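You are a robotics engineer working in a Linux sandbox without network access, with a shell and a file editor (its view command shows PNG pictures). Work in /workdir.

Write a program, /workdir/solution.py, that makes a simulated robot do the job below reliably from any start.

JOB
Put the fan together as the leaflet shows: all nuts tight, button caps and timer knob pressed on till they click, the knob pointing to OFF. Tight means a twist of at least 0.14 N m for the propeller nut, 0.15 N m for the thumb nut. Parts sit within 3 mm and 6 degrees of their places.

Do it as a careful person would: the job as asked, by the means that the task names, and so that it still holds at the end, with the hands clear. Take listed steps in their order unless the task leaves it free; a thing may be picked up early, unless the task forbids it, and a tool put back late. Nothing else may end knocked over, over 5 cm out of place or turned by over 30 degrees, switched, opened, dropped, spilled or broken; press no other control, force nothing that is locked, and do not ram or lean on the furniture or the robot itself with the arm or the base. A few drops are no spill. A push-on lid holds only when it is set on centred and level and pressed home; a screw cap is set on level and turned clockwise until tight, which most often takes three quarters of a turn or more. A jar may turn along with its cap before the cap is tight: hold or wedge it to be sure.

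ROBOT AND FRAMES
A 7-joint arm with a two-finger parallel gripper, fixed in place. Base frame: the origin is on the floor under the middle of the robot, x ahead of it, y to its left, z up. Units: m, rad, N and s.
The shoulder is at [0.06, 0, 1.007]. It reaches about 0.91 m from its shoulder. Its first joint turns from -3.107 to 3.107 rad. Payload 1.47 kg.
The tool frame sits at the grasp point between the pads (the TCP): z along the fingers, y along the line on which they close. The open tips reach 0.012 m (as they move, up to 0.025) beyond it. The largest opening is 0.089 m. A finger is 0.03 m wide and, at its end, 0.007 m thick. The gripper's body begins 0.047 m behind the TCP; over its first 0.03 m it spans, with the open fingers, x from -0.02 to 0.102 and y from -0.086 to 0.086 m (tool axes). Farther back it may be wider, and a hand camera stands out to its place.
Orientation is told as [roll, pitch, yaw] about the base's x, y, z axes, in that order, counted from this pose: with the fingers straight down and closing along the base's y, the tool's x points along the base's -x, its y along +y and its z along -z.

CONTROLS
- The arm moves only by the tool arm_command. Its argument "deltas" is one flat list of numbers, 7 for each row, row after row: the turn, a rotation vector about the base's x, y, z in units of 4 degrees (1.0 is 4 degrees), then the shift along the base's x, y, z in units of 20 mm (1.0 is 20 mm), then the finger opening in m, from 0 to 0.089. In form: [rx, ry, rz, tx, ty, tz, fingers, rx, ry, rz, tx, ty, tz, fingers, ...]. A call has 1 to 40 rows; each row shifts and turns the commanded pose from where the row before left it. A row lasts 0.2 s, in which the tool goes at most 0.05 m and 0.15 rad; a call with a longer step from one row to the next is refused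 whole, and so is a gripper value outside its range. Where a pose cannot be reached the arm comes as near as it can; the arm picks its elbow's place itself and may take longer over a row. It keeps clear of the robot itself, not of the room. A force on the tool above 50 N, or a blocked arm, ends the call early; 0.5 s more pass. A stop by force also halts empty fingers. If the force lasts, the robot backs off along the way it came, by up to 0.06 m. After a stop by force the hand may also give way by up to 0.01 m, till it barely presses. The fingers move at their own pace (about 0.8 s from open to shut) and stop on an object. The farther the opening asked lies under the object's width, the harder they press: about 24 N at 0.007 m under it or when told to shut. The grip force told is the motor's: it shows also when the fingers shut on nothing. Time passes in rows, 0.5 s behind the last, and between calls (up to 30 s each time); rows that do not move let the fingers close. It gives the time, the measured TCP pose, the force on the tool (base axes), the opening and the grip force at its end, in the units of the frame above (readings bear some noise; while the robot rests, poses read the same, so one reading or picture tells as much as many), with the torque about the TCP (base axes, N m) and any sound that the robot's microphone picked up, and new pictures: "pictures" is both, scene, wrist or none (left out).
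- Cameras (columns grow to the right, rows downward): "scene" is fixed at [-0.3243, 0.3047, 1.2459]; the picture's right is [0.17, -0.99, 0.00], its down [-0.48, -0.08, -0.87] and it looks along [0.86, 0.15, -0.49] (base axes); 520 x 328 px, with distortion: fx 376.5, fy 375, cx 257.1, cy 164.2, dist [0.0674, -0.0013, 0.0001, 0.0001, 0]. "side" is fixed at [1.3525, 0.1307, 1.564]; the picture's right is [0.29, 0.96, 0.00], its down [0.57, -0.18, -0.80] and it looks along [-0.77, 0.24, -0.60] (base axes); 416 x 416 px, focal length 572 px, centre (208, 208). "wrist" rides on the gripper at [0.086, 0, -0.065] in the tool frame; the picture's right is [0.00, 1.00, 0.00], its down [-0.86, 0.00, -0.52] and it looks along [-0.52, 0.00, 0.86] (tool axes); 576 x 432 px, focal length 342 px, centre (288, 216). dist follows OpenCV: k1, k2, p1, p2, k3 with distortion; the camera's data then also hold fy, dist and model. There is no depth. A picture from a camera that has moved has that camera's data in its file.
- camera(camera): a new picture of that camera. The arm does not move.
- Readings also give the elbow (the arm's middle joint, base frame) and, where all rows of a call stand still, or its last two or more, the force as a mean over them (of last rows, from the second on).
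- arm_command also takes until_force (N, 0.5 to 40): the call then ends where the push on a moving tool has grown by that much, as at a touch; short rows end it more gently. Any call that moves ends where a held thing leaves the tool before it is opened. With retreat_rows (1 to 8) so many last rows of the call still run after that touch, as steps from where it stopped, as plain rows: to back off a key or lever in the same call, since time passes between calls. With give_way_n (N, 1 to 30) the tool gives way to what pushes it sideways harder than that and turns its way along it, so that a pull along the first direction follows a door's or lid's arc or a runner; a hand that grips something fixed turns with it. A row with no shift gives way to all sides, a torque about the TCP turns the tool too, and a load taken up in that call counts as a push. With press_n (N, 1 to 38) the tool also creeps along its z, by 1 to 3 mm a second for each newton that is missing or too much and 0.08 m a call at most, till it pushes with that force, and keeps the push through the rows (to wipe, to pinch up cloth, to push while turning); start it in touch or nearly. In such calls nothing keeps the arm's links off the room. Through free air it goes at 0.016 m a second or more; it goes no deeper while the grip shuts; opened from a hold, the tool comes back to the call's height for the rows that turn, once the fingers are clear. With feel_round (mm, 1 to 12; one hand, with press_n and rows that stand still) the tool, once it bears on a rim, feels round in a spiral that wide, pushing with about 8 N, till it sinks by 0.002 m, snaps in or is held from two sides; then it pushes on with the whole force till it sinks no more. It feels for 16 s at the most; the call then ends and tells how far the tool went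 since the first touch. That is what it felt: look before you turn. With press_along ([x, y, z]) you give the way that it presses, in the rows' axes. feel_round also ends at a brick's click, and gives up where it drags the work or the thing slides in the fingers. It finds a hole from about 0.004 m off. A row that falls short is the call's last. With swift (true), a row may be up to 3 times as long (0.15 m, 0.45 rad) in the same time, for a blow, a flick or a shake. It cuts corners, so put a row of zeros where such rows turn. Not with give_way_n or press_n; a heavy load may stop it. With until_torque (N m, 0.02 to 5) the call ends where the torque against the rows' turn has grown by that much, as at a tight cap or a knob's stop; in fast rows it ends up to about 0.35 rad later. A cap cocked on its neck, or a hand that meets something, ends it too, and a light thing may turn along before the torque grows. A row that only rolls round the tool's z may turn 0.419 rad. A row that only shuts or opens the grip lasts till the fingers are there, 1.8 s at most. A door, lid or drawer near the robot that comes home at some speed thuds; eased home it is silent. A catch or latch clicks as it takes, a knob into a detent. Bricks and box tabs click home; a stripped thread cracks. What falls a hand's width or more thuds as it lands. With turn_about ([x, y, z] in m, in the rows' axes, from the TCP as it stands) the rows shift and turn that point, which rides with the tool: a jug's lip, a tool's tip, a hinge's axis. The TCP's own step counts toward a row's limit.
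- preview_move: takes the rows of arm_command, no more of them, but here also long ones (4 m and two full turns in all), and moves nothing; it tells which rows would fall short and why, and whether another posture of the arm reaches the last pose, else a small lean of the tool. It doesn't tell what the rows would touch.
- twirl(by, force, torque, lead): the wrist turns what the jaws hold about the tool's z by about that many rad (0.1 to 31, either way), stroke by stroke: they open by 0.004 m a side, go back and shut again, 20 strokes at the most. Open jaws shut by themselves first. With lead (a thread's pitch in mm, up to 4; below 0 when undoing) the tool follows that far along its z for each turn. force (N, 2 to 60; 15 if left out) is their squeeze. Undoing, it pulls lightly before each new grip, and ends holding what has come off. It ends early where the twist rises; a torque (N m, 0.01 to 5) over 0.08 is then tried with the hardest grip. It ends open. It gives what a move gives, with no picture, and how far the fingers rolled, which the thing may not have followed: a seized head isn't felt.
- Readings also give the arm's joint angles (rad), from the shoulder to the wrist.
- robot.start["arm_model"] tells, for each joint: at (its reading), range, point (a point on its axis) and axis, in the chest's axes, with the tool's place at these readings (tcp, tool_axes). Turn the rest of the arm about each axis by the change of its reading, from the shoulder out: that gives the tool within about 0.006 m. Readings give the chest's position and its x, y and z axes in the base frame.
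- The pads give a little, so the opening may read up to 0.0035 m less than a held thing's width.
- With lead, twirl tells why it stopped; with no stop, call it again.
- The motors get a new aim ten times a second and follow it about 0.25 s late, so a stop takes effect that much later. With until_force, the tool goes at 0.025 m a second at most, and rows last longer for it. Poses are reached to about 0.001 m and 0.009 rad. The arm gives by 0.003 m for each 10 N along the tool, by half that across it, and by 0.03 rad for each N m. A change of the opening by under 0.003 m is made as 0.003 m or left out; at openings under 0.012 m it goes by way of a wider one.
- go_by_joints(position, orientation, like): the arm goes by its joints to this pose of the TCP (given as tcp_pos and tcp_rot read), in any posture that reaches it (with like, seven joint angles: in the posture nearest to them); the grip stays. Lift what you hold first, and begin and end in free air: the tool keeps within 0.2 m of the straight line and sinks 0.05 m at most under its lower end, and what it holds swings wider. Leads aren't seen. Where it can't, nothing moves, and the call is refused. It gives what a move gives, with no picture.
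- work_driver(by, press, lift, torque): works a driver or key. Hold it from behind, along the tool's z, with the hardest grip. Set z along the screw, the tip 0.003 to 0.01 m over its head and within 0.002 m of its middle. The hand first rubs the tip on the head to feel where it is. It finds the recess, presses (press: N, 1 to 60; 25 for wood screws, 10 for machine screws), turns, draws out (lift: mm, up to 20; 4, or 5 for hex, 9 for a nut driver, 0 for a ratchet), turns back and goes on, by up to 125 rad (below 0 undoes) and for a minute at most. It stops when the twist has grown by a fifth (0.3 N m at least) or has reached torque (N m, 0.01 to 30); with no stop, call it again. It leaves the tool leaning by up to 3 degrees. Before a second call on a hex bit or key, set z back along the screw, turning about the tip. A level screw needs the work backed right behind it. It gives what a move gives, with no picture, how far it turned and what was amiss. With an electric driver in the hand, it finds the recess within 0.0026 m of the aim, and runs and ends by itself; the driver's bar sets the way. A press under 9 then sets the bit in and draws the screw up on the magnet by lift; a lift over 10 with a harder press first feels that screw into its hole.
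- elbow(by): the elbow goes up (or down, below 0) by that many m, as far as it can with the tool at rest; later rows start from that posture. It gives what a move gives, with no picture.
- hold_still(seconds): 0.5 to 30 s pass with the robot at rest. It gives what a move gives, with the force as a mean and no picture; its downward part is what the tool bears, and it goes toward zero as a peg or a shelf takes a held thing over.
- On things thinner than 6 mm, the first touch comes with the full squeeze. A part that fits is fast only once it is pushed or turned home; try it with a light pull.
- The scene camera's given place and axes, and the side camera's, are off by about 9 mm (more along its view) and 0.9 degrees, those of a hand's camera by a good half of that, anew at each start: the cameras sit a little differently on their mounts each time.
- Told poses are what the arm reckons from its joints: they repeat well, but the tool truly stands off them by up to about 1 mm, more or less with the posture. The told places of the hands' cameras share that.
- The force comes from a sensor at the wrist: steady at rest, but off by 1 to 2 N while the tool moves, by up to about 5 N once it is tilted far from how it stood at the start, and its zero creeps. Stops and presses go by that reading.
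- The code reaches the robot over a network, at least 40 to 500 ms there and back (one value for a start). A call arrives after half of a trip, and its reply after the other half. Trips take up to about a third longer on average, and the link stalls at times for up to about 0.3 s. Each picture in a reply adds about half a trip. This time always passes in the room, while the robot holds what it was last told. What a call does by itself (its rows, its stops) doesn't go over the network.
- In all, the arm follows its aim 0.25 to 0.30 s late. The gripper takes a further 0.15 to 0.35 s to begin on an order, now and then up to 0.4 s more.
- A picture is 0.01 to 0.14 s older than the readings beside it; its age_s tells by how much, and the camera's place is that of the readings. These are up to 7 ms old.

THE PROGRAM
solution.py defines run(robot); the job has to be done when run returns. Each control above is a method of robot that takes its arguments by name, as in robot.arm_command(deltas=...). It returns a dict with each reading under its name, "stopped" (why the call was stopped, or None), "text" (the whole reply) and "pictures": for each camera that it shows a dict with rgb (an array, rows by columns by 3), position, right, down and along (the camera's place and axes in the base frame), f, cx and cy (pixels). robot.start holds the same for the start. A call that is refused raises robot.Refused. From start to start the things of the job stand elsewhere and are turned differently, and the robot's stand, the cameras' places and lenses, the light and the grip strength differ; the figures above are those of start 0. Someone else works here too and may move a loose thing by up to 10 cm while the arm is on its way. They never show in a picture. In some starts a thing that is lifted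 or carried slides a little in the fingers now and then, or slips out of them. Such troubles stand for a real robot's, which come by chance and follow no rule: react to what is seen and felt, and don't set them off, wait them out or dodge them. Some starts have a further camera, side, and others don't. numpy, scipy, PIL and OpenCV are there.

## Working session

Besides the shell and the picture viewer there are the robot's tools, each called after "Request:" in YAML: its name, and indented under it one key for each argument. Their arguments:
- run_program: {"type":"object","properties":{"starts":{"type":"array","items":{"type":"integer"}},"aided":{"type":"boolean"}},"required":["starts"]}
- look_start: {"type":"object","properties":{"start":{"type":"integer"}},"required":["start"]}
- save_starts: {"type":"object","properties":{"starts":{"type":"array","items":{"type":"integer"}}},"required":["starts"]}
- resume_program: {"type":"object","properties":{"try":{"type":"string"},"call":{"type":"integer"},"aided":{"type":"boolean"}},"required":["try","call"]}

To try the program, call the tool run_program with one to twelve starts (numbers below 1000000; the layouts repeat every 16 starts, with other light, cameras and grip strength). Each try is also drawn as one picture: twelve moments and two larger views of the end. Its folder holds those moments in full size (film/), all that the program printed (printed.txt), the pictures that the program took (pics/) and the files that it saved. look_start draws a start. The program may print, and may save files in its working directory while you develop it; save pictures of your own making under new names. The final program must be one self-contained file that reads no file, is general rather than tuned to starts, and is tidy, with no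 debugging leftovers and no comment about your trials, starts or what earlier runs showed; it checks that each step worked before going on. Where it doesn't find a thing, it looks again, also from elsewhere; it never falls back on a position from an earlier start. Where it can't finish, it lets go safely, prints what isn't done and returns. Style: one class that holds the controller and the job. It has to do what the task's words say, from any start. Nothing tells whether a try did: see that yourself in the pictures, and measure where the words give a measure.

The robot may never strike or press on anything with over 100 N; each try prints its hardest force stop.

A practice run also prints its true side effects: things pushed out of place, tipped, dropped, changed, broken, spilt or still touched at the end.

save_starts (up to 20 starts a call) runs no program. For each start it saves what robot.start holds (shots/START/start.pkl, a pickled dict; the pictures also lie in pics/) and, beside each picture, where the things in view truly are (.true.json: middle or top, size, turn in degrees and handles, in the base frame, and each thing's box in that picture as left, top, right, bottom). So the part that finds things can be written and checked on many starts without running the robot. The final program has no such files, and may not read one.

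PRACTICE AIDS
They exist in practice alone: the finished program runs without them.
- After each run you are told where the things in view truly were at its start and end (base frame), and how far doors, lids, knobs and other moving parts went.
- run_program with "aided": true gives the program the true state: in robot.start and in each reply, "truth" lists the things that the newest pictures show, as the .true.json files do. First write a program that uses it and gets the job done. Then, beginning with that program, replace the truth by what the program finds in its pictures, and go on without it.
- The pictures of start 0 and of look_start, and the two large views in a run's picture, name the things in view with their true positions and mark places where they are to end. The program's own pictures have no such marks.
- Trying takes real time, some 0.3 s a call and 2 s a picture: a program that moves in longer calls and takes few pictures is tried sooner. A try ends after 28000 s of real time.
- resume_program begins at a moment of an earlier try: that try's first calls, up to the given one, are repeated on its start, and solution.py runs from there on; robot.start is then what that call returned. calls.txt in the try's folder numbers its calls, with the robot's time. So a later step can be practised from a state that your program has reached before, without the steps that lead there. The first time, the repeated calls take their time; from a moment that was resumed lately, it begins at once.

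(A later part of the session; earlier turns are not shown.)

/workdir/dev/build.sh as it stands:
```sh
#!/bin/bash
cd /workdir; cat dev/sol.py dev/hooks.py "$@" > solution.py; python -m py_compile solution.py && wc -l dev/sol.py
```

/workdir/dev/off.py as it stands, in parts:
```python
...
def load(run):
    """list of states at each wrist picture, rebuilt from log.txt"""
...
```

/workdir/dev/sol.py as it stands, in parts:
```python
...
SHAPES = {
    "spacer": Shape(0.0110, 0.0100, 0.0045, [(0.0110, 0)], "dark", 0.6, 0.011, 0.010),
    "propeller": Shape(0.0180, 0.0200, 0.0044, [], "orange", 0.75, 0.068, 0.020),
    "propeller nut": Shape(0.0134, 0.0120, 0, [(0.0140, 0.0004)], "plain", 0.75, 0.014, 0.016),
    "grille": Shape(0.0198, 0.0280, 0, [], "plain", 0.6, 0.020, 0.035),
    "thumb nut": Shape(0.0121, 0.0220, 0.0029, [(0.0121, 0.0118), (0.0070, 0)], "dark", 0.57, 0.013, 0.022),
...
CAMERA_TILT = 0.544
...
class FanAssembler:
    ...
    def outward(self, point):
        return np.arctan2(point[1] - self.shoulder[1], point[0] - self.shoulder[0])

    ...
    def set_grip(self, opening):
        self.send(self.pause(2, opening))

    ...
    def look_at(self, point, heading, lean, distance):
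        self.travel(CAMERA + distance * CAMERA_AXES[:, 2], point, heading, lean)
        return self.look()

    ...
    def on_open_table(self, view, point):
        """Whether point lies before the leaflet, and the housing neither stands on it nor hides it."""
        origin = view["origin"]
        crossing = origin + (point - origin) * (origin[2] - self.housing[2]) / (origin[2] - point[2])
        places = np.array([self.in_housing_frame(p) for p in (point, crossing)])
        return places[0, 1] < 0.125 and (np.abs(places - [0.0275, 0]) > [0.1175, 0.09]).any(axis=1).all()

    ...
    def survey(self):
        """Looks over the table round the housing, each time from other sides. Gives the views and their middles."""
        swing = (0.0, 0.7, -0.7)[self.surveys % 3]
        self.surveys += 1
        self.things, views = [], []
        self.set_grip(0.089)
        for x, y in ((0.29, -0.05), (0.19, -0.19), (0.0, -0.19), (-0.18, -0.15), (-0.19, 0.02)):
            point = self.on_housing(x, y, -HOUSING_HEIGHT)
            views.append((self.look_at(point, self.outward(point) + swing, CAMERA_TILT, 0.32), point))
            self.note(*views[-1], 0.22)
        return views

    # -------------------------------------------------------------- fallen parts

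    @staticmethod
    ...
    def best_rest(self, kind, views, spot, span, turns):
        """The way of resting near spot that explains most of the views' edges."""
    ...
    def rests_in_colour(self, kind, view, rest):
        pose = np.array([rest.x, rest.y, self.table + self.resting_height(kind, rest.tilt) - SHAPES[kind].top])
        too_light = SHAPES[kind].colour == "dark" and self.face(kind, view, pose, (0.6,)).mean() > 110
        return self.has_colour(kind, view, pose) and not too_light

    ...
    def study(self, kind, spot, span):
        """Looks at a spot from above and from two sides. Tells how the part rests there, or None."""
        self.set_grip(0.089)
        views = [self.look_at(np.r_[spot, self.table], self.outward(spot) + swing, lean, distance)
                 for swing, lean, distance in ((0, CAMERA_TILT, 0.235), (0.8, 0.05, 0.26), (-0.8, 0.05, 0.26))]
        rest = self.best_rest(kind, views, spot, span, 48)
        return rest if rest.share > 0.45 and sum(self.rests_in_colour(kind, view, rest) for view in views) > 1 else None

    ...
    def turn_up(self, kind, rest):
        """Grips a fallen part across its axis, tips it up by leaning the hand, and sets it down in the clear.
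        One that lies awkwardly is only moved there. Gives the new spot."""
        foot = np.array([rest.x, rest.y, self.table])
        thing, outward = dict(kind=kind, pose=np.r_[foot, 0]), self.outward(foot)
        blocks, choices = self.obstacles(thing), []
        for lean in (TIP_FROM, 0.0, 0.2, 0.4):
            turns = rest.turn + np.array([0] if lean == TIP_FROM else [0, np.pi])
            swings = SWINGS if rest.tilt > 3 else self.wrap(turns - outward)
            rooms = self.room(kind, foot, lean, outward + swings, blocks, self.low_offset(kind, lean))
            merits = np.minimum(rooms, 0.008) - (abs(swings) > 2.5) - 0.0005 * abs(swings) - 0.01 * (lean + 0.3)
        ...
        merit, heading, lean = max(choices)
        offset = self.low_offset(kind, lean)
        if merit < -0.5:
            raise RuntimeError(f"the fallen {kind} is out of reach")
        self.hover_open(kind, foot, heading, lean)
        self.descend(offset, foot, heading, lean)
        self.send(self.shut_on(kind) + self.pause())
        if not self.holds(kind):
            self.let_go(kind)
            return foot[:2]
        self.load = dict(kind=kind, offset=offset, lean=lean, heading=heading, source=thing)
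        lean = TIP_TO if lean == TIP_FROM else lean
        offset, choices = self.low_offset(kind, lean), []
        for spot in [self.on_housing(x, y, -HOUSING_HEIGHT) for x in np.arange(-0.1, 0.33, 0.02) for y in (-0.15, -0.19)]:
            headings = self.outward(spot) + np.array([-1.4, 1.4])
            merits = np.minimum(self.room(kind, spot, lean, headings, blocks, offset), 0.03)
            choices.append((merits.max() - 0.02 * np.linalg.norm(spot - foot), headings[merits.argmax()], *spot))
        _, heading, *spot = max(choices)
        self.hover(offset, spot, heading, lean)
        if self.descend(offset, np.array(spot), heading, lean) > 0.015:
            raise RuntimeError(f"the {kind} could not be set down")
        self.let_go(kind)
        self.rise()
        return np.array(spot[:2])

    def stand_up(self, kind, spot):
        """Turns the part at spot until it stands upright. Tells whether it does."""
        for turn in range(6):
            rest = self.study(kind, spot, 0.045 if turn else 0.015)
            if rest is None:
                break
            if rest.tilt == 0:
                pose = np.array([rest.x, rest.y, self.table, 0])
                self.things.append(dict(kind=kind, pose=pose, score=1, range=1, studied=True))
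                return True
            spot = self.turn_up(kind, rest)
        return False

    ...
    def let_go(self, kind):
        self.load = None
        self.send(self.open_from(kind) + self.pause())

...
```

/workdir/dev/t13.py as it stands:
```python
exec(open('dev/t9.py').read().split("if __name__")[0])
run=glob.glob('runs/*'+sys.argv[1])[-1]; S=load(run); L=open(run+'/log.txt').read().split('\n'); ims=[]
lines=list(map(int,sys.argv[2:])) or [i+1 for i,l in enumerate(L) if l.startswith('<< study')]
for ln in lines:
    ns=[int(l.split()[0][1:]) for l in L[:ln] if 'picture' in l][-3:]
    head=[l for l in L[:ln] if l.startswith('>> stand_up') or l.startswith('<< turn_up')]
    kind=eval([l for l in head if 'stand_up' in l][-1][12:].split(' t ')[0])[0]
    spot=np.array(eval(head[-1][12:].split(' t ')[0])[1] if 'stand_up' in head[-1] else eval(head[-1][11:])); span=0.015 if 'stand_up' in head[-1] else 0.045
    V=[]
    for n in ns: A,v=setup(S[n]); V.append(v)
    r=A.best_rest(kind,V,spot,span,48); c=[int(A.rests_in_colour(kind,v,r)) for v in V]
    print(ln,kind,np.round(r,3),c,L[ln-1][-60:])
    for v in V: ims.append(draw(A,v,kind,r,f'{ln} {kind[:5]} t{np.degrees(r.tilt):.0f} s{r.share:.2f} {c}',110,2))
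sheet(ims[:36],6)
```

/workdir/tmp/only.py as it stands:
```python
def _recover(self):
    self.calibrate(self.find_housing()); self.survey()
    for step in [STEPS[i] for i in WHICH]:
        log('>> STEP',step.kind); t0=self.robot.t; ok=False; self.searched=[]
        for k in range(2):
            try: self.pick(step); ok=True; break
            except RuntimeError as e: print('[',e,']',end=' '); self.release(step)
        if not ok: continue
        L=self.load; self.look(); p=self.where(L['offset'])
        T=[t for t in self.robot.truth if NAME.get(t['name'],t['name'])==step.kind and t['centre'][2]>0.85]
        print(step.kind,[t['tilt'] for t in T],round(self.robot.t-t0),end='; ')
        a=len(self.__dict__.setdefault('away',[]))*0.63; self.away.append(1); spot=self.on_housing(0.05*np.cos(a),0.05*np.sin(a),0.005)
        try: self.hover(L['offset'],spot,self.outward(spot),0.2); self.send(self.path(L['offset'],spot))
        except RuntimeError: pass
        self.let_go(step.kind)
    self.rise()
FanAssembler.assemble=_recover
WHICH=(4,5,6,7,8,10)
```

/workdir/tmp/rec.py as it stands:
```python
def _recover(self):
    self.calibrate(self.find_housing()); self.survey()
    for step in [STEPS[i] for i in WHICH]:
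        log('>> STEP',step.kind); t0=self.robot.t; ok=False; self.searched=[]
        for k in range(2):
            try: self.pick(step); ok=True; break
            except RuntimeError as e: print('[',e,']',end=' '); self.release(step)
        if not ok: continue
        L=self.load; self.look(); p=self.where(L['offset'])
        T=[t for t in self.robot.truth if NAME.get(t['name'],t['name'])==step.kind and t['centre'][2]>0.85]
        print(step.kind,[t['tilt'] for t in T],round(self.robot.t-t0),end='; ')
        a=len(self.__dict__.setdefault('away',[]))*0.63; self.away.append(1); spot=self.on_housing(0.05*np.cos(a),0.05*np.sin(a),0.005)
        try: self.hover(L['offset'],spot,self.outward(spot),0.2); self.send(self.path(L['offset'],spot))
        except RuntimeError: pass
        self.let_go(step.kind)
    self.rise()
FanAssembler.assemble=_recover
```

View /workdir/tmp/a.png

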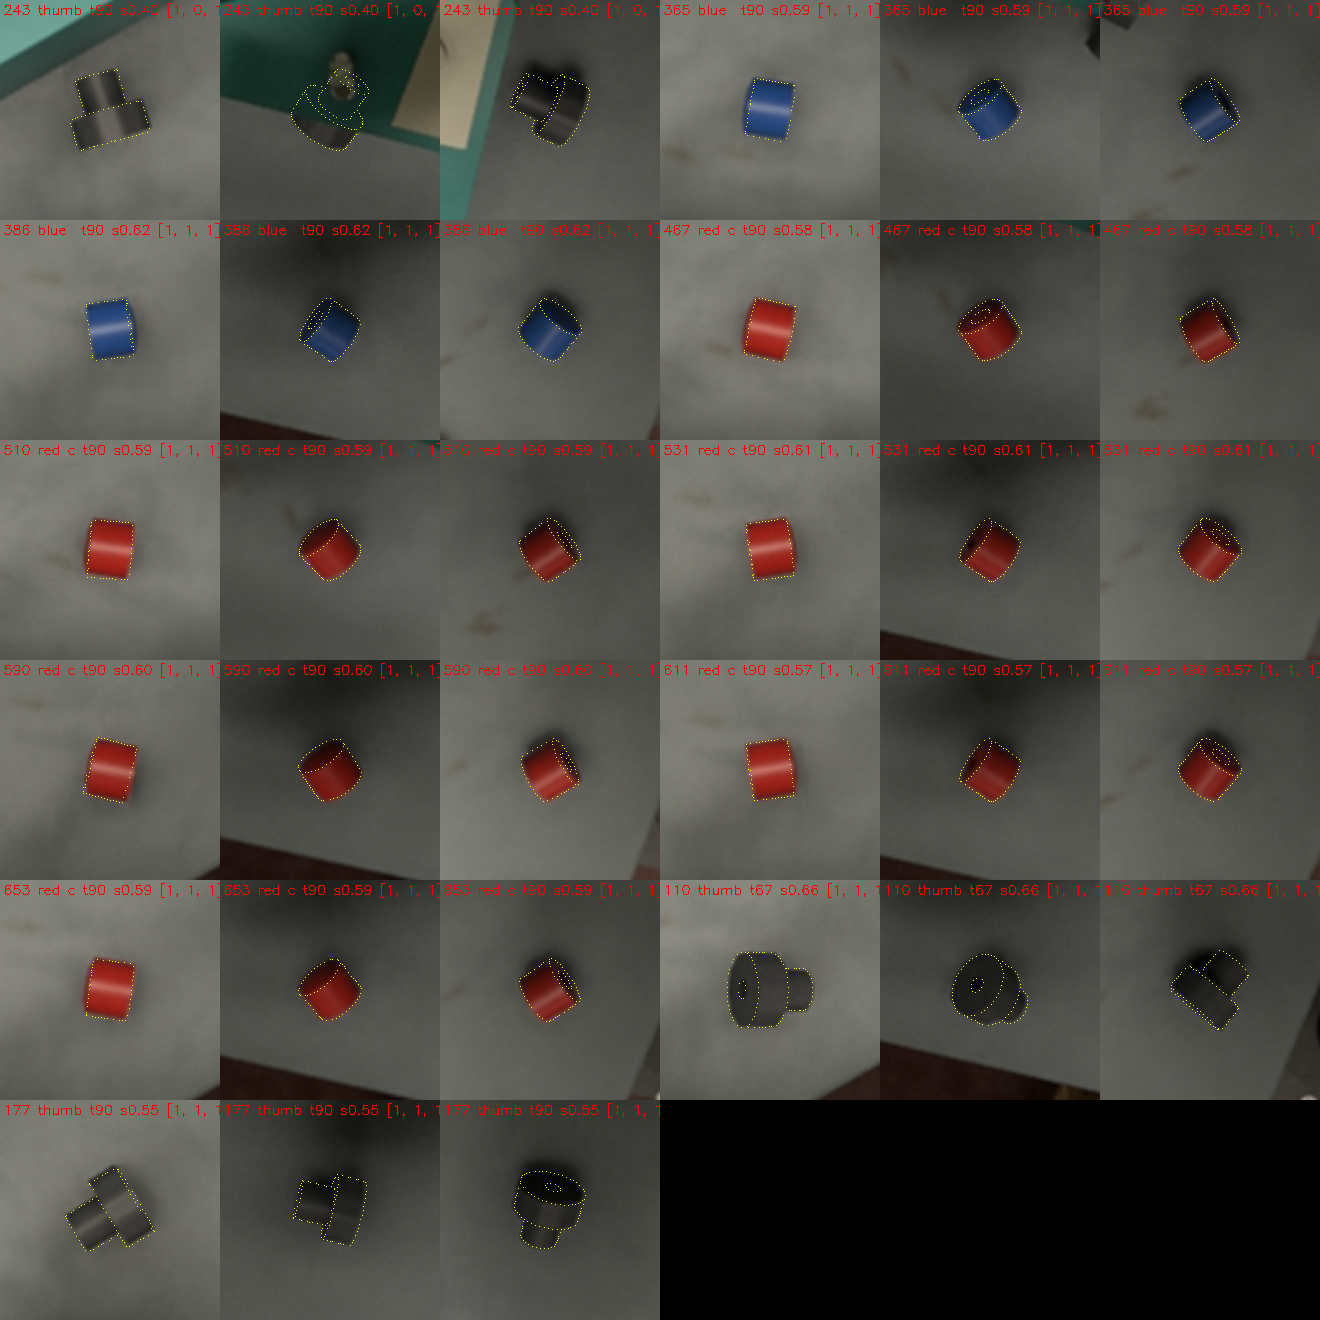

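```bash
cd /workdir && python - <<'E'
import json,glob,numpy as np
for s in range(16):
    T={}
    for f in glob.glob(f'shots/{s}/pics/*.true.json'):
        d=json.load(open(f)); d=d if isinstance(d,list) else d.get('things',d)
        for t in d: T[(t['name'],tuple(t['centre']))]=t
    H=[t for t in T.values() if t['name']=='fan housing']
    if not H: print(s,'no housing'); continue
    h=H[0]; a=np.radians(h['yaw']); R=np.array([[np.cos(a),-np.sin(a)],[np.sin(a),np.cos(a)]])
    P=np.array([(np.array(t['centre'][:2])-h['centre'][:2])@R for t in T.values() if any(k in t['name'] for k in ('nut','button','spacer','knob','propeller'))])
    print(s,h['centre'],h['yaw'],P.min(0).round(3),P.max(0).round(3),[(t['name'],t.get('size')) for t in T.values() if 'table' in t['name']])
E
```

```text
0 [0.313, 0.565, 0.781] 0.0 [-0.201 -0.22 ] [ 0.332 -0.082] []
1 no housing
2 no housing
3 [0.313, 0.565, 0.781] 0.0 [-0.203 -0.22 ] [ 0.32  -0.129] []
4 [0.263, 0.615, 0.781] 0.0 [-0.215 -0.224] [ 0.31  -0.013] []
5 no housing
6 no housing
7 no housing
8 no housing
9 no housing
10 no housing
11 [0.363, 0.565, 0.781] 0.0 [-0.226 -0.233] [ 0.309 -0.007] []
12 [0.313, 0.615, 0.781] 0.0 [-0.231 -0.225] [ 0.257 -0.024] []
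13 no housing
14 [0.313, 0.515, 0.781] 0.0 [-0.276 -0.219] [0.34  0.003] []
15 [0.363, 0.615, 0.781] 0.0 [-0.227 -0.205] [ 0.265 -0.131] []
```

```bash
cd /workdir && python - <<'E'
s=open('dev/sol.py').read()
def rep(a,b):
    global s
    assert s.count(a)==1,(a,s.count(a)); s=s.replace(a,b)
rep('''        """Whether point lies before the leaflet, and the housing neither stands on it nor hides it."""''',
    '''        """Whether point lies between the table's edge and the leaflet, neither under the housing nor hidden by it."""''')
rep('''        return places[0, 1] < 0.125 and (np''','''        return -0.29 < places[0, 1] < 0.125 and (np''')
rep('''        self.set_grip(0.089)
        views = [self.look_at(np.r_[spot, self.table], self.outward(spot) + swing, lean, distance)
                 for swing, lean, distance in ((0, CAMERA_TILT, 0.235), (0.8, 0.05, 0.26), (-0.8, 0.05, 0.26))]
        rest = self.best_rest(kind, views, spot, span, 48)
        return rest if rest.share > 0.45 and sum(self.rests_in_colour(kind, view, rest) for view in views) > 1 else None
''','''        self.set_grip(0.089)
        point = np.r_[spot, self.table]
        views = [self.look_at(point, self.outward(spot) + swing, lean, distance)
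                 for swing, lean, distance in ((0, CAMERA_TILT, 0.235), (0.8, 0.05, 0.26), (-0.8, 0.05, 0.26))]
        views = views[:1] + [view for view in views[1:] if self.on_open_table(view, point)]
        rest = self.best_rest(kind, views, spot, span, 48)
        in_colour = np.mean([self.rests_in_colour(kind, view, rest) for view in views]) >= 0.5
        return rest if rest.share > 0.45 and in_colour else None
''')
rep('''        One that lies awkwardly is only moved there. Gives the new spot."""''',
    '''        One that lies awkwardly is only moved there. Gives the new spot and the way that its top was left to lean."""''')
rep('''            self.let_go(kind)
            return foot[:2]
''','''            self.let_go(kind)
            return foot[:2], None
        turn = 0 if rest.tilt > 3 else rest.turn - heading
''')
rep('''        return np.array(spot[:2])

    def stand_up(self, kind, spot):
        """Turns the part at spot until it stands upright. Tells whether it does."""
        for turn in range(6):
            rest = self.study(kind, spot, 0.045 if turn else 0.015)
''','''        return np.array(spot[:2]), heading + turn

    def stand_up(self, kind, spot):
        """Turns the part at spot until it stands upright. Tells whether it does.
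        The two ends of a lying cylinder look alike, so the way it was last set down decides which is its top."""
        towards = None
        for attempt in range(8):
            rest = self.study(kind, spot, 0.045 if attempt else 0.015)
''')
rep('''            spot = self.turn_up(kind, rest)
''','''            if towards is not None and len(SHAPES[kind].rims) == 1 and np.cos(rest.turn - towards) < 0:
                rest = rest._replace(turn=rest.turn + np.pi)
            spot, towards = self.turn_up(kind, rest)
''')
open('dev/sol.py','w').write(s)
E
sed -i "s/eval(head\[-1\]\[11:\]))/eval(head[-1][11:])[0])/" dev/t13.py
(cat tmp/rec.py; echo "WHICH=(4,5,6,7,10)") > tmp/only.py; dev/build.sh tmp/only.py
```

```text
1223 dev/sol.py
```

Request:
resume_program:
  try: "033_start22"
  call: 169
  aided: true

```text
start 22: the program ran to its end; ended at 1124 s after 319 calls; force stops 0; side effects: fan dial on the floor; picture: runs/047_start22/film.png
truly, at the start (base frame, m): shaft spacer middle [0.137, 0.401, 0.745], turned 101.0 degrees; orange propeller middle [0.572, 0.403, 0.75], turned 165.0 degrees; front grille middle [0.5, 0.613, 0.757], turned 0.0 degrees; propeller nut middle [0.274, 0.368, 0.748], turned 6.0 degrees; thumb nut middle [0.298, 0.424, 0.751], turned 11.0 degrees; thumb nut middle [0.172, 0.444, 0.751], turned -7.0 degrees; thumb nut middle [0.448, 0.492, 0.751], turned -12.0 degrees; thumb nut middle [0.242, 0.416, 0.751], turned 114.0 degrees; red button cap middle [0.321, 0.349, 0.747], turned 169.0 degrees; white button cap middle [0.11, 0.545, 0.747], turned 156.0 degrees; blue button cap middle [0.086, 0.49, 0.747], turned -91.0 degrees; timer knob middle [0.383, 0.346, 0.749], turned 111.0 degrees; glass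 chimney middle [0.045, 0.63, 0.802], turned 0.0 degrees; smoke cap middle [0.04, 0.49, 0.754], turned 0.0 degrees; lamp tank middle [-0.106, 0.56, 0.773], turned 0.0 degrees; filler cap middle [-0.005, 0.41, 0.748], turned 0.0 degrees
truly, at the end (base frame, m): shaft spacer middle [0.132, 0.402, 0.745], turned 113.0 degrees; orange propeller middle [0.572, 0.403, 0.75], turned 165.0 degrees; front grille middle [0.5, 0.613, 0.757], turned 0.0 degrees; propeller nut middle [0.193, 0.359, 0.748], turned 8.0 degrees; thumb nut middle [0.204, 0.592, 0.756], turned 63.0 degrees; thumb nut middle [0.275, 0.611, 0.756], turned -12.0 degrees; thumb nut middle [0.277, 0.542, 0.754], turned 172.0 degrees; thumb nut middle [0.252, 0.615, 0.755], turned -174.0 degrees; red button cap middle [0.174, 0.574, 0.753], turned 73.0 degrees; white button cap middle [0.102, 0.547, 0.747], turned 163.0 degrees; blue button cap middle [0.118, 0.424, 0.747], turned 117.0 degrees; fan housing middle [0.263, 0.565, 0.781], turned 0.0 degrees; glass chimney middle [0.045, 0.63, 0.802], turned 0.0 degrees; smoke cap middle [0.04, 0.49, 0.754], turned 0.0 degrees; leaflet middle [0.335, 0.794, 0.873], turned 0.0 degrees; filler cap middle [-0.005, 0.41, 0.748], turned 0.0 degrees
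thumb nut [1] 19; thumb nut [0] 218; thumb nut [0] 121; thumb nut [0] 164; it found no way there; nothing moved
it found no way there; nothing moved
red cap [0] 189; done 0 sim 1123.7 real 676
```

```bash
cd /workdir && grep -n "study\|stand_up\|turn_up\|suspects\|STEP\|!!\|STOP" runs/047_start22/log.txt | cut -c1-150; grep -n "red cap" runs/047_start22/log.txt | head -3
```

```text
32:>> STEP thumb nut
51:>> STEP thumb nut
56:>> stand_up ['thumb nut', [0.2163, 0.4395]] t 408.7
65:<< study  [11.8313, 0.5205, 3.1416, 0.0, 0.2153, 0.4415] TRUTH [0.215, 0.442] z 0.74 yaw 179.0 tilt 180
66:>> turn_up ['thumb nut', [11.8313, 0.5205, 3.1416, 0.0, 0.2153, 0.4415]] t 421.6
80:<< turn_up  [[0.275, 0.3744], -0.3504] 
89:<< study  [31.1828, 0.6888, 3.1416, 0.0, 0.276, 0.3744] TRUTH [0.275, 0.375] z 0.74 yaw 77.0 tilt 180
90:>> turn_up ['thumb nut', [31.1828, 0.6888, 3.1416, 0.0, 0.276, 0.3744]] t 470.1
97:  #73 496.2 5 {'until_force': 4} p [0.2915, 0.3611, 0.7669] r [0.005, 0.998, -0.691] F [-0.3, 0.4, 1.5] T 0.01 op 0.0248 24.4 J [2.64, -1.03, -2.06
101:<< turn_up  [[0.275, 0.3744], 2.4496] 
110:<< study  [21.4842, 0.6327, 1.17, 2.3562, 0.286, 0.3714] TRUTH [0.289, 0.368] z 0.731 yaw -90.0 tilt 67
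111:>> turn_up ['thumb nut', [21.4842, 0.6327, 1.17, 2.3562, 0.286, 0.3714]] t 513.6
118:  #89 543.9 5 {'until_force': 4} p [0.2949, 0.3735, 0.7651] r [-0.002, -0.004, 2.758] F [-0.1, -0.3, 1.1] T 0.0 op 0.0227 27.5 J [0.83, 0.29, 0.18
122:<< turn_up  [[0.295, 0.3743], -0.3897] 
131:<< study  [22.648, 0.6576, 1.17, 5.8905, 0.295, 0.3733] TRUTH [0.289, 0.376] z 0.731 yaw 112.0 tilt 67
132:>> turn_up ['thumb nut', [22.648, 0.6576, 1.17, 5.8905, 0.295, 0.3733]] t 561.2
139:  #105 589.4 5 {'until_force': 4} p [0.3101, 0.3604, 0.7687] r [-0.005, 1.007, -0.744] F [-0.3, 0.1, 1.2] T -0.01 op 0.0232 27.8 J [2.44, -1.48, -
143:<< turn_up  [[0.295, 0.3743], 8.6934] 
152:<< study  [21.0723, 0.6719, 0.0, 0.0, 0.299, 0.3703] TRUTH [0.298, 0.371] z 0.74 yaw -66.0 tilt 0
153:<< stand_up  True 
173:>> STEP thumb nut
188:<< suspects  [[0.372, 0.3986], [0.317, 0.4486], [0.081, 0.4175]] 
189:>> stand_up ['thumb nut', [0.372, 0.3986]] t 649.4
198:<< study  [12.5527, 0.549, 1.5708, 6.1523, 0.373, 0.3986] TRUTH [0.367, 0.4] z 0.735 yaw 84.0 tilt 90
199:>> turn_up ['thumb nut', [12.5527, 0.549, 1.5708, 6.1523, 0.373, 0.3986]] t 688.4
206:  #152 715.5 5 {'until_force': 4} p [0.3895, 0.399, 0.7695] r [-0.009, 1.005, -0.828] F [-0.7, -0.4, 0.7] T -0.02 op 0.0232 27.5 J [0.92, 0.77, -0
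210:<< turn_up  [[0.3752, 0.4139], 8.6032] 
219:<< study  [18.1654, 0.6354, 0.0, 0.0, 0.3832, 0.4059] TRUTH [0.382, 0.407] z 0.74 yaw 154.0 tilt 0
220:<< stand_up  True 
239:>> STEP thumb nut
254:<< suspects  [[0.316, 0.4486], [0.1282, 0.4045], [0.265, 0.3046]] 
255:>> stand_up ['thumb nut', [0.316, 0.4486]] t 777.8
264:<< study  [7.002, 0.4941, 1.5708, 4.4506, 0.316, 0.4486] TRUTH [0.317, 0.455] z 0.735 yaw 168.0 tilt 90
265:>> turn_up ['thumb nut', [7.002, 0.4941, 1.5708, 4.4506, 0.316, 0.4486]] t 815.7
276:<< turn_up  [[0.315, 0.3742], 5.5143] 
285:<< study  [16.7448, 0.58, 1.5708, 5.4978, 0.315, 0.3752] TRUTH [0.31, 0.38] z 0.735 yaw -135.0 tilt 90
286:>> turn_up ['thumb nut', [16.7448, 0.58, 1.5708, 5.4978, 0.315, 0.3752]] t 857.9
293:  #215 887.2 5 {'until_force': 4} p [0.3301, 0.3586, 0.7691] r [0.005, 0.998, -0.764] F [-0.4, 0.0, 1.0] T -0.03 op 0.0232 26.9 J [2.43, -1.48, -1
297:<< turn_up  [[0.315, 0.3742], 8.6559] 
306:<< study  [15.8157, 0.6068, 0.0, 0.0, 0.324, 0.3652] TRUTH [0.323, 0.366] z 0.74 yaw -23.0 tilt 0
307:<< stand_up  True 
326:>> STEP red cap
331:>> stand_up ['red cap', [0.2008, 0.4089]] t 931.4
343:<< study  [32.0261, 0.8567, 3.1416, 0.0, 0.2008, 0.4089] TRUTH [0.2, 0.409] z 0.74 yaw 3.0 tilt 180
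344:>> turn_up ['red cap', [32.0261, 0.8567, 3.1416, 0.0, 0.2008, 0.4089]] t 950.6
358:<< turn_up  [[0.2552, 0.4145], 2.5307] 
367:<< study  [8.7095, 0.5547, 1.5708, 5.6287, 0.2622, 0.4095] TRUTH [0.261, 0.411] z 0.737 yaw -124.0 tilt 86
368:>> turn_up ['red cap', [8.7095, 0.5547, 1.5708, 8.7703, 0.2622, 0.4095]] t 1003.8
379:<< turn_up  [[0.275, 0.3744], 5.9328] 
388:<< study  [8.591, 0.5571, 1.5708, 6.0214, 0.276, 0.3744] TRUTH [0.276, 0.375] z 0.736 yaw 73.0 tilt 85
389:>> turn_up ['red cap', [8.591, 0.5571, 1.5708, 6.0214, 0.276, 0.3744]] t 1049.6
404:<< turn_up  [[0.275, 0.3744], 8.7328] 
413:<< study  [24.3309, 0.8395, 0.0, 0.0, 0.281, 0.3694] TRUTH [0.281, 0.37] z 0.74 yaw -117.0 tilt 0
414:<< stand_up  True 
31:<< survey  None [('grille', [0.5014, 0.6119], 0.9), ('propeller', [0.5738, 0.4043], 1.9), ('thumb nut', [0.4484, 0.4916], 1.5), ('propeller nut', [0.1933, 0.3594], 1.0), ('blue cap', [0.1182, 0.4251], 1.9), ('white cap', [0.1021, 0.5469], 3.0), ("lamp's smoke cap", [0.04, 0.4905], 2.9), ('spacer', [0.1313, 0.4021], 2.6), ("lamp's filler cap", [-0.0056, 0.4095], 2.5), ('thumb nut', [0.2163, 0.4395], 0.7), ('white cap', [0.1188, 0.4242], 1.0), ('red cap', [0.2007, 0.409], 1.0), ("lamp's filler cap", [-0.1738, 0.4145], 0.7), ("lamp's chimney", [0.046, 0.6296], 0.9), ("lamp's filler cap", [-0.1647, 0.5572], 0.8)]
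187:<< survey  None [('grille', [0.5012, 0.612], 0.9), ('propeller', [0.5734, 0.4045], 1.9), ('propeller nut', [0.1934, 0.3591], 3.0), ('red cap', [0.1993, 0.4101], 1.0), ('blue cap', [0.1183, 0.4248], 1.9), ('spacer', [0.1315, 0.4019], 2.5), ("lamp's smoke cap", [0.041, 0.4905], 2.8), ("lamp's filler cap", [-0.0056, 0.4095], 1.6), ('white cap', [0.119, 0.424], 1.0), ('white cap', [0.1023, 0.5466], 2.0), ("lamp's filler cap", [-0.1738, 0.4084], 0.7), ("lamp's smoke cap", [0.0471, 0.6202], 0.7), ("lamp's chimney", [0.0463, 0.6324], 0.9), ("lamp's filler cap", [-0.1556, 0.5582], 0.8)]
253:<< survey  None [('grille', [0.5014, 0.6123], 1.0), ('propeller', [0.5738, 0.4049], 1.9), ('propeller nut', [0.1936, 0.3594], 2.0), ('blue cap', [0.1184, 0.4249], 1.0), ('white cap', [0.1021, 0.5467], 3.0), ('spacer', [0.1315, 0.4021], 1.9), ('white cap', [0.1189, 0.4242], 1.0), ('red cap', [0.2008, 0.4089], 2.0), ("lamp's smoke cap", [0.0401, 0.4905], 2.0), ("lamp's filler cap", [-0.0055, 0.4094], 1.8), ("lamp's smoke cap", [0.0461, 0.6202], 0.8), ("lamp's chimney", [0.0458, 0.6316], 0.9)]
```

```bash
cd /workdir && sed -n 322,404p runs/047_start22/log.txt | cut -c1-330 | grep -v picture | awk '{$1=$1};1' | sed 's/F \[[^]]*\] T [^ ]* //' | head -70
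```

```text
#234 924.7 8 p [0.2179, 0.6046, 0.9189] r [0.002, 0.202, -1.827] op 0.0243 23.6 J [1.9, 0.52, -0.7, 1.67, 0.43, 0.89, -0.26]
#235 926.1 2 p [0.2183, 0.6039, 0.8445] r [0.002, 0.202, -1.829] op 0.0243 23.2 J [1.84, 0.61, -0.61, 1.74, 0.5, 0.73, -0.32]
#236 927.7 2 p [0.2182, 0.604, 0.8447] r [0.002, 0.202, -1.829] op 0.0365 0.0 J [1.84, 0.61, -0.61, 1.74, 0.5, 0.73, -0.32]
>> STEP red cap
<< plan_grasp [1.2392, 0.0]
#237 929.2 2 p [0.2175, 0.6036, 0.9106] r [0.002, 0.201, -1.827] op 0.0365 0.0 J [1.89, 0.52, -0.7, 1.69, 0.44, 0.87, -0.27]
#238 931.4 6 p [0.2007, 0.4086, 0.9137] r [0.004, 0.007, -1.897] op 0.0312 0.1 J [2.05, -0.09, -0.8, 2.27, -0.09, 0.93, 0.06]
>> stand_up ['red cap', [0.2008, 0.4089]] t 931.4
#240 934.2 2 p [0.2007, 0.4088, 0.9136] r [0.004, 0.005, -1.897] op 0.0888 0.1 J [2.05, -0.09, -0.8, 2.27, -0.08, 0.93, 0.06]
#241 936.3 6 p [0.1875, 0.3714, 0.8734] r [-0.006, 0.539, -1.906] op 0.0888 0.0 J [1.57, -0.32, -0.54, 2.85, -0.9, 0.06, 0.66]
#243 937.8 1 p [0.1876, 0.3714, 0.9129] r [-0.006, 0.539, -1.906] op 0.0888 0.0 J [1.69, -0.51, -0.59, 2.83, -0.79, 0.27, 0.56]
#244 940.4 9 p [0.1822, 0.4451, 0.8988] r [0.0, 0.051, -1.107] op 0.0888 0.2 J [3.03, -0.21, -1.71, 2.22, -0.22, 0.87, -0.57]
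#245 941.8 2 p [0.1828, 0.4449, 0.9585] r [0.0, 0.053, -1.108] op 0.0888 0.1 J [2.68, -0.21, -1.33, 2.12, -0.2, 1.04, -0.58]
#246 945.1 0 {'position': [0.1828, 0.4449, 0.9585], 'orientation': [0.0, 0.053, -1.108], 'like': [0.5029104784213554, 0.2, 0.8, 2.122, 0.2, 1.037, -0.7316821751684375]} p [0.1829, 0.4453, 0.9579] r [0.004, 0.051, -1.103] op 0.0888 0.0 J [0.81, -0.05, 0.47, 2.13, 0.06, 1.02, -0.79]
#247 946.5 3 p [0.1822, 0.445, 0.8984] r [-0.005, 0.052, -1.105] op 0.0888 0.1 J [0.81, 0.04, 0.48, 2.22, 0.03, 0.86, -0.77]
#249 950.6 14 p [0.2376, 0.4259, 0.8985] r [0.003, 0.051, -2.702] op 0.0888 0.1 J [0.8, 0.04, 0.4, 2.22, -0.07, 0.86, 0.8]
<< study [32.0261, 0.8567, 3.1416, 0.0, 0.2008, 0.4089] TRUTH [0.2, 0.409] z 0.74 yaw 3.0 tilt 180
>> turn_up ['red cap', [32.0261, 0.8567, 3.1416, 0.0, 0.2008, 0.4089]] t 950.6
#251 955.4 13 p [0.2018, 0.4075, 0.9088] r [0.0, -0.3, 2.077] op 0.0307 0.2 J [0.76, -0.17, 0.38, 2.44, 0.47, 0.73, 1.88]
#252 962.1 4 {'until_force': 4} p [0.2049, 0.4024, 0.7687] r [0.002, -0.3, 2.079] op 0.0307 0.2 J [0.77, 0.22, 0.42, 2.53, 0.58, 0.27, 1.69]
<< descend 0.0002
#253 963.7 2 p [0.2048, 0.4024, 0.7687] r [0.002, -0.299, 2.077] op 0.0189 21.5 J [0.77, 0.22, 0.42, 2.53, 0.58, 0.27, 1.69]
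#254 965.4 4 p [0.2043, 0.4021, 0.9141] r [0.002, -0.299, 2.077] op 0.0189 21.5 J [0.74, -0.19, 0.39, 2.45, 0.47, 0.75, 1.86]
#255 972.4 31 p [0.272, 0.4027, 0.9122] r [0.001, 0.997, -0.608] op 0.0189 21.1 J [2.61, -0.76, -1.78, 2.19, 0.3, 0.96, -1.91]
#256 973.6 2 p [0.2723, 0.4022, 0.9722] r [-0.003, 0.996, -0.609] op 0.0189 21.2 J [2.51, -0.68, -1.65, 2.14, 0.36, 1.08, -1.84]
#257 978.1 0 {'position': [0.2723, 0.4022, 0.9722], 'orientation': [-0.003, 0.996, -0.609], 'like': [0.2863183977578734, 0.2, 0.8, 2.14, 0.2, 1.075, -1.44727425583192]} p [0.2723, 0.4017, 0.9726] r [0.0, 0.995, -0.607] op 0.0189 21.3 J [-0.29, 0.23, 1.01, 2.1, 0.79, 1.32, -2.17]
#258 979.5 3 p [0.2723, 0.4029, 0.9105] r [-0.007, 0.997, -0.618] op 0.0189 21.3 J [-0.21, 0.38, 0.96, 2.15, 0.73, 1.15, -2.22]
#259 986.3 5 {'until_force': 4} p [0.2727, 0.4029, 0.766] r [-0.003, 0.997, -0.614] op 0.0189 20.6 J [-0.04, 0.76, 0.78, 2.14, 0.6, 0.85, -2.35]
<< descend -0.0004
#260 988.0 2 p [0.2727, 0.4029, 0.766] r [-0.003, 0.997, -0.614] op 0.0304 0.1 J [-0.04, 0.76, 0.78, 2.14, 0.6, 0.85, -2.35]
#261 989.6 4 p [0.2721, 0.4025, 0.9098] r [-0.002, 0.998, -0.613] op 0.0304 0.1 J [-0.23, 0.39, 0.98, 2.15, 0.72, 1.14, -2.22]
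<< turn_up [[0.2552, 0.4145], 2.5307]
#262 991.6 2 p [0.2724, 0.4027, 0.909] r [-0.002, 1.002, -0.611] op 0.0888 0.0 J [-0.23, 0.4, 0.98, 2.15, 0.72, 1.14, -2.22]
#263 995.4 13 p [0.2383, 0.3796, 0.8734] r [0.0, 0.546, -2.007] op 0.0888 0.1 J [0.08, -0.47, 1.24, 2.69, 1.42, 0.31, -1.05]
#265 997.1 1 p [0.2379, 0.3785, 0.9125] r [0.0, 0.546, -2.007] op 0.0888 0.1 J [0.25, -0.56, 1.0, 2.7, 1.16, 0.41, -0.84]
#266 999.8 9 p [0.2409, 0.4519, 0.8982] r [-0.004, 0.051, -1.22] op 0.0888 0.0 J [0.04, 0.28, 1.19, 2.12, -0.29, 0.9, -0.53]
#268 1003.8 14 p [0.2938, 0.4275, 0.8975] r [0.0, 0.045, -2.805] op 0.0888 0.1 J [0.27, 0.17, 0.84, 2.12, -0.21, 0.89, 0.89]
<< study [8.7095, 0.5547, 1.5708, 5.6287, 0.2622, 0.4095] TRUTH [0.261, 0.411] z 0.737 yaw -124.0 tilt 86
>> turn_up ['red cap', [8.7095, 0.5547, 1.5708, 8.7703, 0.2622, 0.4095]] t 1003.8
#270 1010.1 18 p [0.262, 0.4097, 0.9149] r [0.002, 0.005, -0.651] op 0.0312 0.1 J [0.09, 0.03, 1.02, 2.18, -0.02, 0.94, -1.36]
#271 1017.1 5 {'until_force': 4} p [0.2621, 0.4103, 0.7666] r [0.0, 0.007, -0.653] op 0.0312 0.0 J [0.3, 0.46, 0.8, 2.27, -0.56, 0.62, -0.97]
<< descend 0.0014
#272 1018.7 2 p [0.2623, 0.4098, 0.7663] r [0.002, 0.005, -0.653] op 0.0189 19.5 J [0.3, 0.46, 0.8, 2.27, -0.56, 0.62, -0.97]
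#273 1020.4 4 p [0.2616, 0.4094, 0.9115] r [0.002, 0.005, -0.653] op 0.0189 19.8 J [0.0, 0.04, 1.12, 2.19, -0.04, 0.93, -1.34]
#274 1025.8 23 p [0.2752, 0.374, 0.9115] r [0.001, 0.004, 2.793] op 0.0189 19.8 J [-0.2, -0.17, 1.22, 2.27, 0.19, 0.94, 1.25]
#275 1032.7 5 {'until_force': 4} p [0.2754, 0.3748, 0.7665] r [0.001, 0.004, 2.793] op 0.0189 20.1 J [0.13, 0.42, 0.88, 2.36, -0.6, 0.6, 1.83]
<< descend 0.0013
#276 1034.3 2 p [0.2754, 0.3747, 0.7667] r [0.001, 0.004, 2.793] op 0.0304 0.1 J [0.13, 0.42, 0.88, 2.36, -0.6, 0.6, 1.83]
#277 1035.9 4 p [0.2752, 0.3752, 0.9099] r [0.003, 0.009, 2.793] op 0.0304 0.1 J [-0.21, -0.16, 1.24, 2.27, 0.18, 0.94, 1.26]
<< turn_up [[0.275, 0.3744], 5.9328]
#278 1038.0 2 p [0.2753, 0.3751, 0.91] r [0.005, 0.007, 2.793] op 0.0888 0.1 J [-0.22, -0.16, 1.24, 2.27, 0.18, 0.94, 1.26]
#279 1041.4 13 p [0.2553, 0.3398, 0.8749] r [0.007, 0.548, -2.093] op 0.0888 0.1 J [0.92, -0.32, 0.26, 2.91, 0.51, -0.0, -0.36]
#281 1042.8 1 p [0.2558, 0.3397, 0.9136] r [-0.002, 0.548, -2.091] op 0.0888 0.0 J [0.84, -0.47, 0.3, 2.87, 0.46, 0.2, -0.33]
#282 1045.5 9 p [0.2641, 0.4136, 0.8982] r [-0.004, 0.049, -1.291] op 0.0888 0.0 J [0.88, 0.04, 0.22, 2.22, 0.04, 0.86, -0.77]
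#284 1049.6 14 p [0.3145, 0.3846, 0.8984] r [-0.004, 0.054, -2.89] op 0.0888 0.1 J [0.85, 0.03, 0.15, 2.23, -0.05, 0.84, 0.78]
<< study [8.591, 0.5571, 1.5708, 6.0214, 0.276, 0.3744] TRUTH [0.276, 0.375] z 0.736 yaw 73.0 tilt 85
>> turn_up ['red cap', [8.591, 0.5571, 1.5708, 6.0214, 0.276, 0.3744]] t 1049.6
#286 1053.4 6 p [0.2771, 0.3736, 0.9086] r [0.007, -0.307, 2.876] op 0.0307 0.0 J [0.79, 0.04, 0.12, 2.17, 0.31, 1.08, 1.01]
#287 1060.0 4 {'until_force': 4} p [0.2826, 0.3719, 0.7689] r [0.007, -0.307, 2.878] op 0.0307 0.1 J [0.79, 0.32, 0.14, 2.26, 0.37, 0.72, 0.89]
<< descend 0.0005
#288 1062.0 2 p [0.2827, 0.3718, 0.7688] r [0.007, -0.307, 2.878] op 0.0189 23.0 J [0.79, 0.32, 0.14, 2.26, 0.37, 0.72, 0.89]
#289 1063.7 4 p [0.2822, 0.3715, 0.9144] r [0.007, -0.307, 2.878] op 0.0189 23.1 J [0.76, 0.03, 0.14, 2.16, 0.31, 1.1, 1.0]
#290 1069.5 25 p [0.2906, 0.3602, 0.9122] r [0.007, 0.995, -0.695] op 0.0189 22.5 J [2.53, -0.42, -1.89, 2.26, 0.65, 1.09, -2.18]
#291 1070.8 2 p [0.2903, 0.3607, 0.9718] r [-0.008, 0.998, -0.698] op 0.0189 22.8 J [2.37, -0.28, -1.73, 2.19, 0.72, 1.27, -2.14]
#292 1072.5 3 p [0.2909, 0.3606, 0.9114] r [-0.007, 0.998, -0.698] op 0.0189 22.6 J [2.56, -0.44, -1.91, 2.25, 0.64, 1.1, -2.18]
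#293 1073.7 2 p [0.291, 0.3608, 0.9715] r [0.005, 1.0, -0.693] op 0.0189 23.2 J [2.36, -0.28, -1.73, 2.2, 0.74, 1.26, -2.15]
#294 1075.6 3 p [0.2909, 0.361, 0.9114] r [0.004, 0.993, -0.691] op 0.0189 22.9 J [2.55, -0.43, -1.9, 2.25, 0.64, 1.09, -2.18]
#295 1082.4 5 {'until_force': 4} p [0.2918, 0.3608, 0.7667] r [0.004, 0.995, -0.691] op 0.0189 22.8 J [2.84, -0.8, -2.23, 2.24, 0.46, 0.78, -2.3]
<< descend 0.0003
#296 1084.1 2 p [0.2916, 0.3607, 0.7668] r [0.004, 0.995, -0.691] op 0.0307 0.2 J [2.84, -0.8, -2.23, 2.24, 0.46, 0.78, -2.29]
```

```bash
cd /workdir && (cat tmp/rec.py; echo "WHICH=(2,11)") > tmp/only.py; dev/build.sh tmp/only.py
```

```text
1223 dev/sol.py
```

Request:
resume_program:
  try: "033_start18"
  call: 153
  aided: true

```text
start 18: the program ran to its end; ended at 459 s after 92 calls; force stops 0; side effects: none; picture: runs/048_start18/film.png
truly, at the start (base frame, m): shaft spacer middle [0.06, 0.371, 0.745], turned 87.0 degrees; orange propeller middle [0.542, 0.419, 0.75], turned 80.0 degrees; front grille middle [0.5, 0.613, 0.757], turned 0.0 degrees; propeller nut middle [0.054, 0.422, 0.748], turned 26.0 degrees; thumb nut middle [0.152, 0.342, 0.751], turned -89.0 degrees; thumb nut middle [0.107, 0.505, 0.751], turned 101.0 degrees; thumb nut middle [0.126, 0.424, 0.751], turned 158.0 degrees; thumb nut middle [0.228, 0.364, 0.751], turned -6.0 degrees; red button cap middle [0.418, 0.424, 0.747], turned 156.0 degrees; white button cap middle [0.433, 0.49, 0.747], turned 14.0 degrees; blue button cap middle [0.259, 0.425, 0.747], turned 22.0 degrees; timer knob middle [0.398, 0.374, 0.749], turned 71.0 degrees; fan housing middle [0.263, 0.565, 0.781], turned 0.0 degrees; smoke cap middle [0.04, 0.49, 0.754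], turned 0.0 degrees; glass chimney middle [0.045, 0.63, 0.802], turned 0.0 degrees; leaflet middle [0.335, 0.794, 0.873], turned 0.0 degrees
truly, at the end (base frame, m): shaft spacer middle [0.06, 0.371, 0.745], turned 84.0 degrees; orange propeller middle [0.542, 0.419, 0.75], turned 80.0 degrees; front grille middle [0.5, 0.613, 0.757], turned 0.0 degrees; propeller nut middle [0.286, 0.565, 0.752], turned -44.0 degrees; thumb nut middle [-0.023, 0.342, 0.751], turned -92.0 degrees; thumb nut middle [0.097, 0.612, 0.752], turned -22.0 degrees; thumb nut middle [0.106, 0.424, 0.751], turned 155.0 degrees; thumb nut middle [0.205, 0.439, 0.751], turned -6.0 degrees; red button cap middle [0.485, 0.368, 0.747], turned -154.0 degrees; white button cap middle [0.451, 0.489, 0.747], turned 5.0 degrees; blue button cap middle [0.29, 0.417, 0.747], turned 140.0 degrees; timer knob middle [0.265, 0.604, 0.753], turned 90.0 degrees; fan housing middle [0.263, 0.565, 0.781], turned 0.0 degrees; leaflet middle [0.335, 0.794, 0.873], turned 0.0 degrees; glass chimney middle [0.045, 0.63, 0.802], turned 0.0 degrees; smoke cap middle [0.04, 0.49, 0.754], turned 0.0 degrees
propeller nut [0] 115; knob [0] 15; done 0 sim 459.4 real 180
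```

Request:
resume_program:
  try: "033_start19"
  call: 158
  aided: true

```text
start 19: the program ran to its end; ended at 605 s after 117 calls; force stops 0; side effects: fan nut2 on the floor; picture: runs/049_start19/film.png
truly, at the start (base frame, m): shaft spacer middle [0.355, 0.431, 0.745], turned -101.0 degrees; orange propeller middle [0.633, 0.423, 0.75], turned -28.0 degrees; front grille middle [0.55, 0.613, 0.757], turned 0.0 degrees; propeller nut middle [0.247, 0.431, 0.748], turned 151.0 degrees; thumb nut middle [0.405, 0.388, 0.751], turned 177.0 degrees; thumb nut middle [0.308, 0.436, 0.751], turned 79.0 degrees; thumb nut middle [0.177, 0.411, 0.751], turned -118.0 degrees; thumb nut middle [0.11, 0.428, 0.751], turned -155.0 degrees; red button cap middle [0.292, 0.378, 0.747], turned 9.0 degrees; white button cap middle [0.465, 0.345, 0.747], turned 119.0 degrees; blue button cap middle [0.252, 0.382, 0.747], turned 78.0 degrees; timer knob middle [0.496, 0.415, 0.749], turned 18.0 degrees
truly, at the end (base frame, m): shaft spacer middle [0.362, 0.431, 0.745], turned -103.0 degrees; orange propeller middle [0.632, 0.423, 0.75], turned -27.0 degrees; front grille middle [0.55, 0.613, 0.757], turned 0.0 degrees; propeller nut middle [0.337, 0.568, 0.752], turned 132.0 degrees; thumb nut middle [0.476, 0.385, 0.751], turned 170.0 degrees; thumb nut middle [0.369, 0.457, 0.751], turned 98.0 degrees; thumb nut middle [0.162, 0.185, 0.01], turned 167.0 degrees; thumb nut middle [0.062, 0.469, 0.752], turned 55.0 degrees; red button cap middle [0.404, 0.337, 0.747], turned 74.0 degrees; white button cap middle [0.54, 0.343, 0.747], turned 124.0 degrees; blue button cap middle [0.188, 0.383, 0.747], turned 81.0 degrees; timer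 knob middle [0.313, 0.613, 0.76], turned 32.0 degrees; fan housing middle [0.313, 0.565, 0.781], turned 0.0 degrees; leaflet middle [0.383, 0.795, 0.873], turned 0.0 degrees; glass chimney middle [0.095, 0.63, 0.802], turned 0.0 degrees; smoke cap middle [0.09, 0.49, 0.754], turned 0.0 degrees
propeller nut [0] 18; knob [0] 210; done 0 sim 604.4 real 254
```

```bash
cd /workdir && cp dev/sol.py dev/sol_050.py && dev/build.sh; cat dev/stat.py | head -40
```

```text
1223 dev/sol.py
import re,glob,sys,numpy as np,collections
for d in sorted(sum((glob.glob(f'runs/{p}_start*') for p in sys.argv[1:]),[])):
    L=open(d+'/log.txt').read().split('\n'); out=[]; feel=[]; moved=0; o=None; dz=0; kind=''
    for i,l in enumerate(L):
        if l.startswith('>> do_step'): kind=l.split("'")[1].split('(')[0]
        if l.startswith('<< pick'): o=np.array(eval(re.search(r"'offset': (\[.*?\])",l)[1]))
        if l.startswith('<< calibrate'): dz=eval(re.search(r'(\[.*?\])',l)[1])[2]-0.8055
        m=re.search(r"<< measure_load.*'offset': (\[.*?\]).*foot (\[.*?\]).*TRUTH (\[.*?\]) z (\S+) yaw \S+ tilt (\S+)",l)
        if m:
            e=(np.array(eval(m[1]))-o)*1000; z=(float(m[4])+dz-eval(m[2])[2])*1000; xy=np.linalg.norm(np.array(eval(m[2]))[:2]-eval(m[3]))*1000
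            if abs(e).max()>1.7 or abs(z)>1.6 or float(m[5])>1: out.append(f'{kind} d{e.round(1).tolist()} z{z:.1f} xy{xy:.1f} tilt{m[5]}')
        if 'feel_round' in l:
            t=float(l.split()[1]); t0=[float(x.split()[1]) for x in L[max(i-4,0):i] if re.match(r'  #\d+ \d',x)][-1]; feel.append(f'{kind[:7]}:{t-t0:.0f}')
        if l.startswith('<< still_there') and '] False' in l or l.startswith('<< seen_close') and '] False' in l: moved+=1
    print(d[5:],'unseen',moved,'feel',' '.join(feel),'|','; '.join(out))
```

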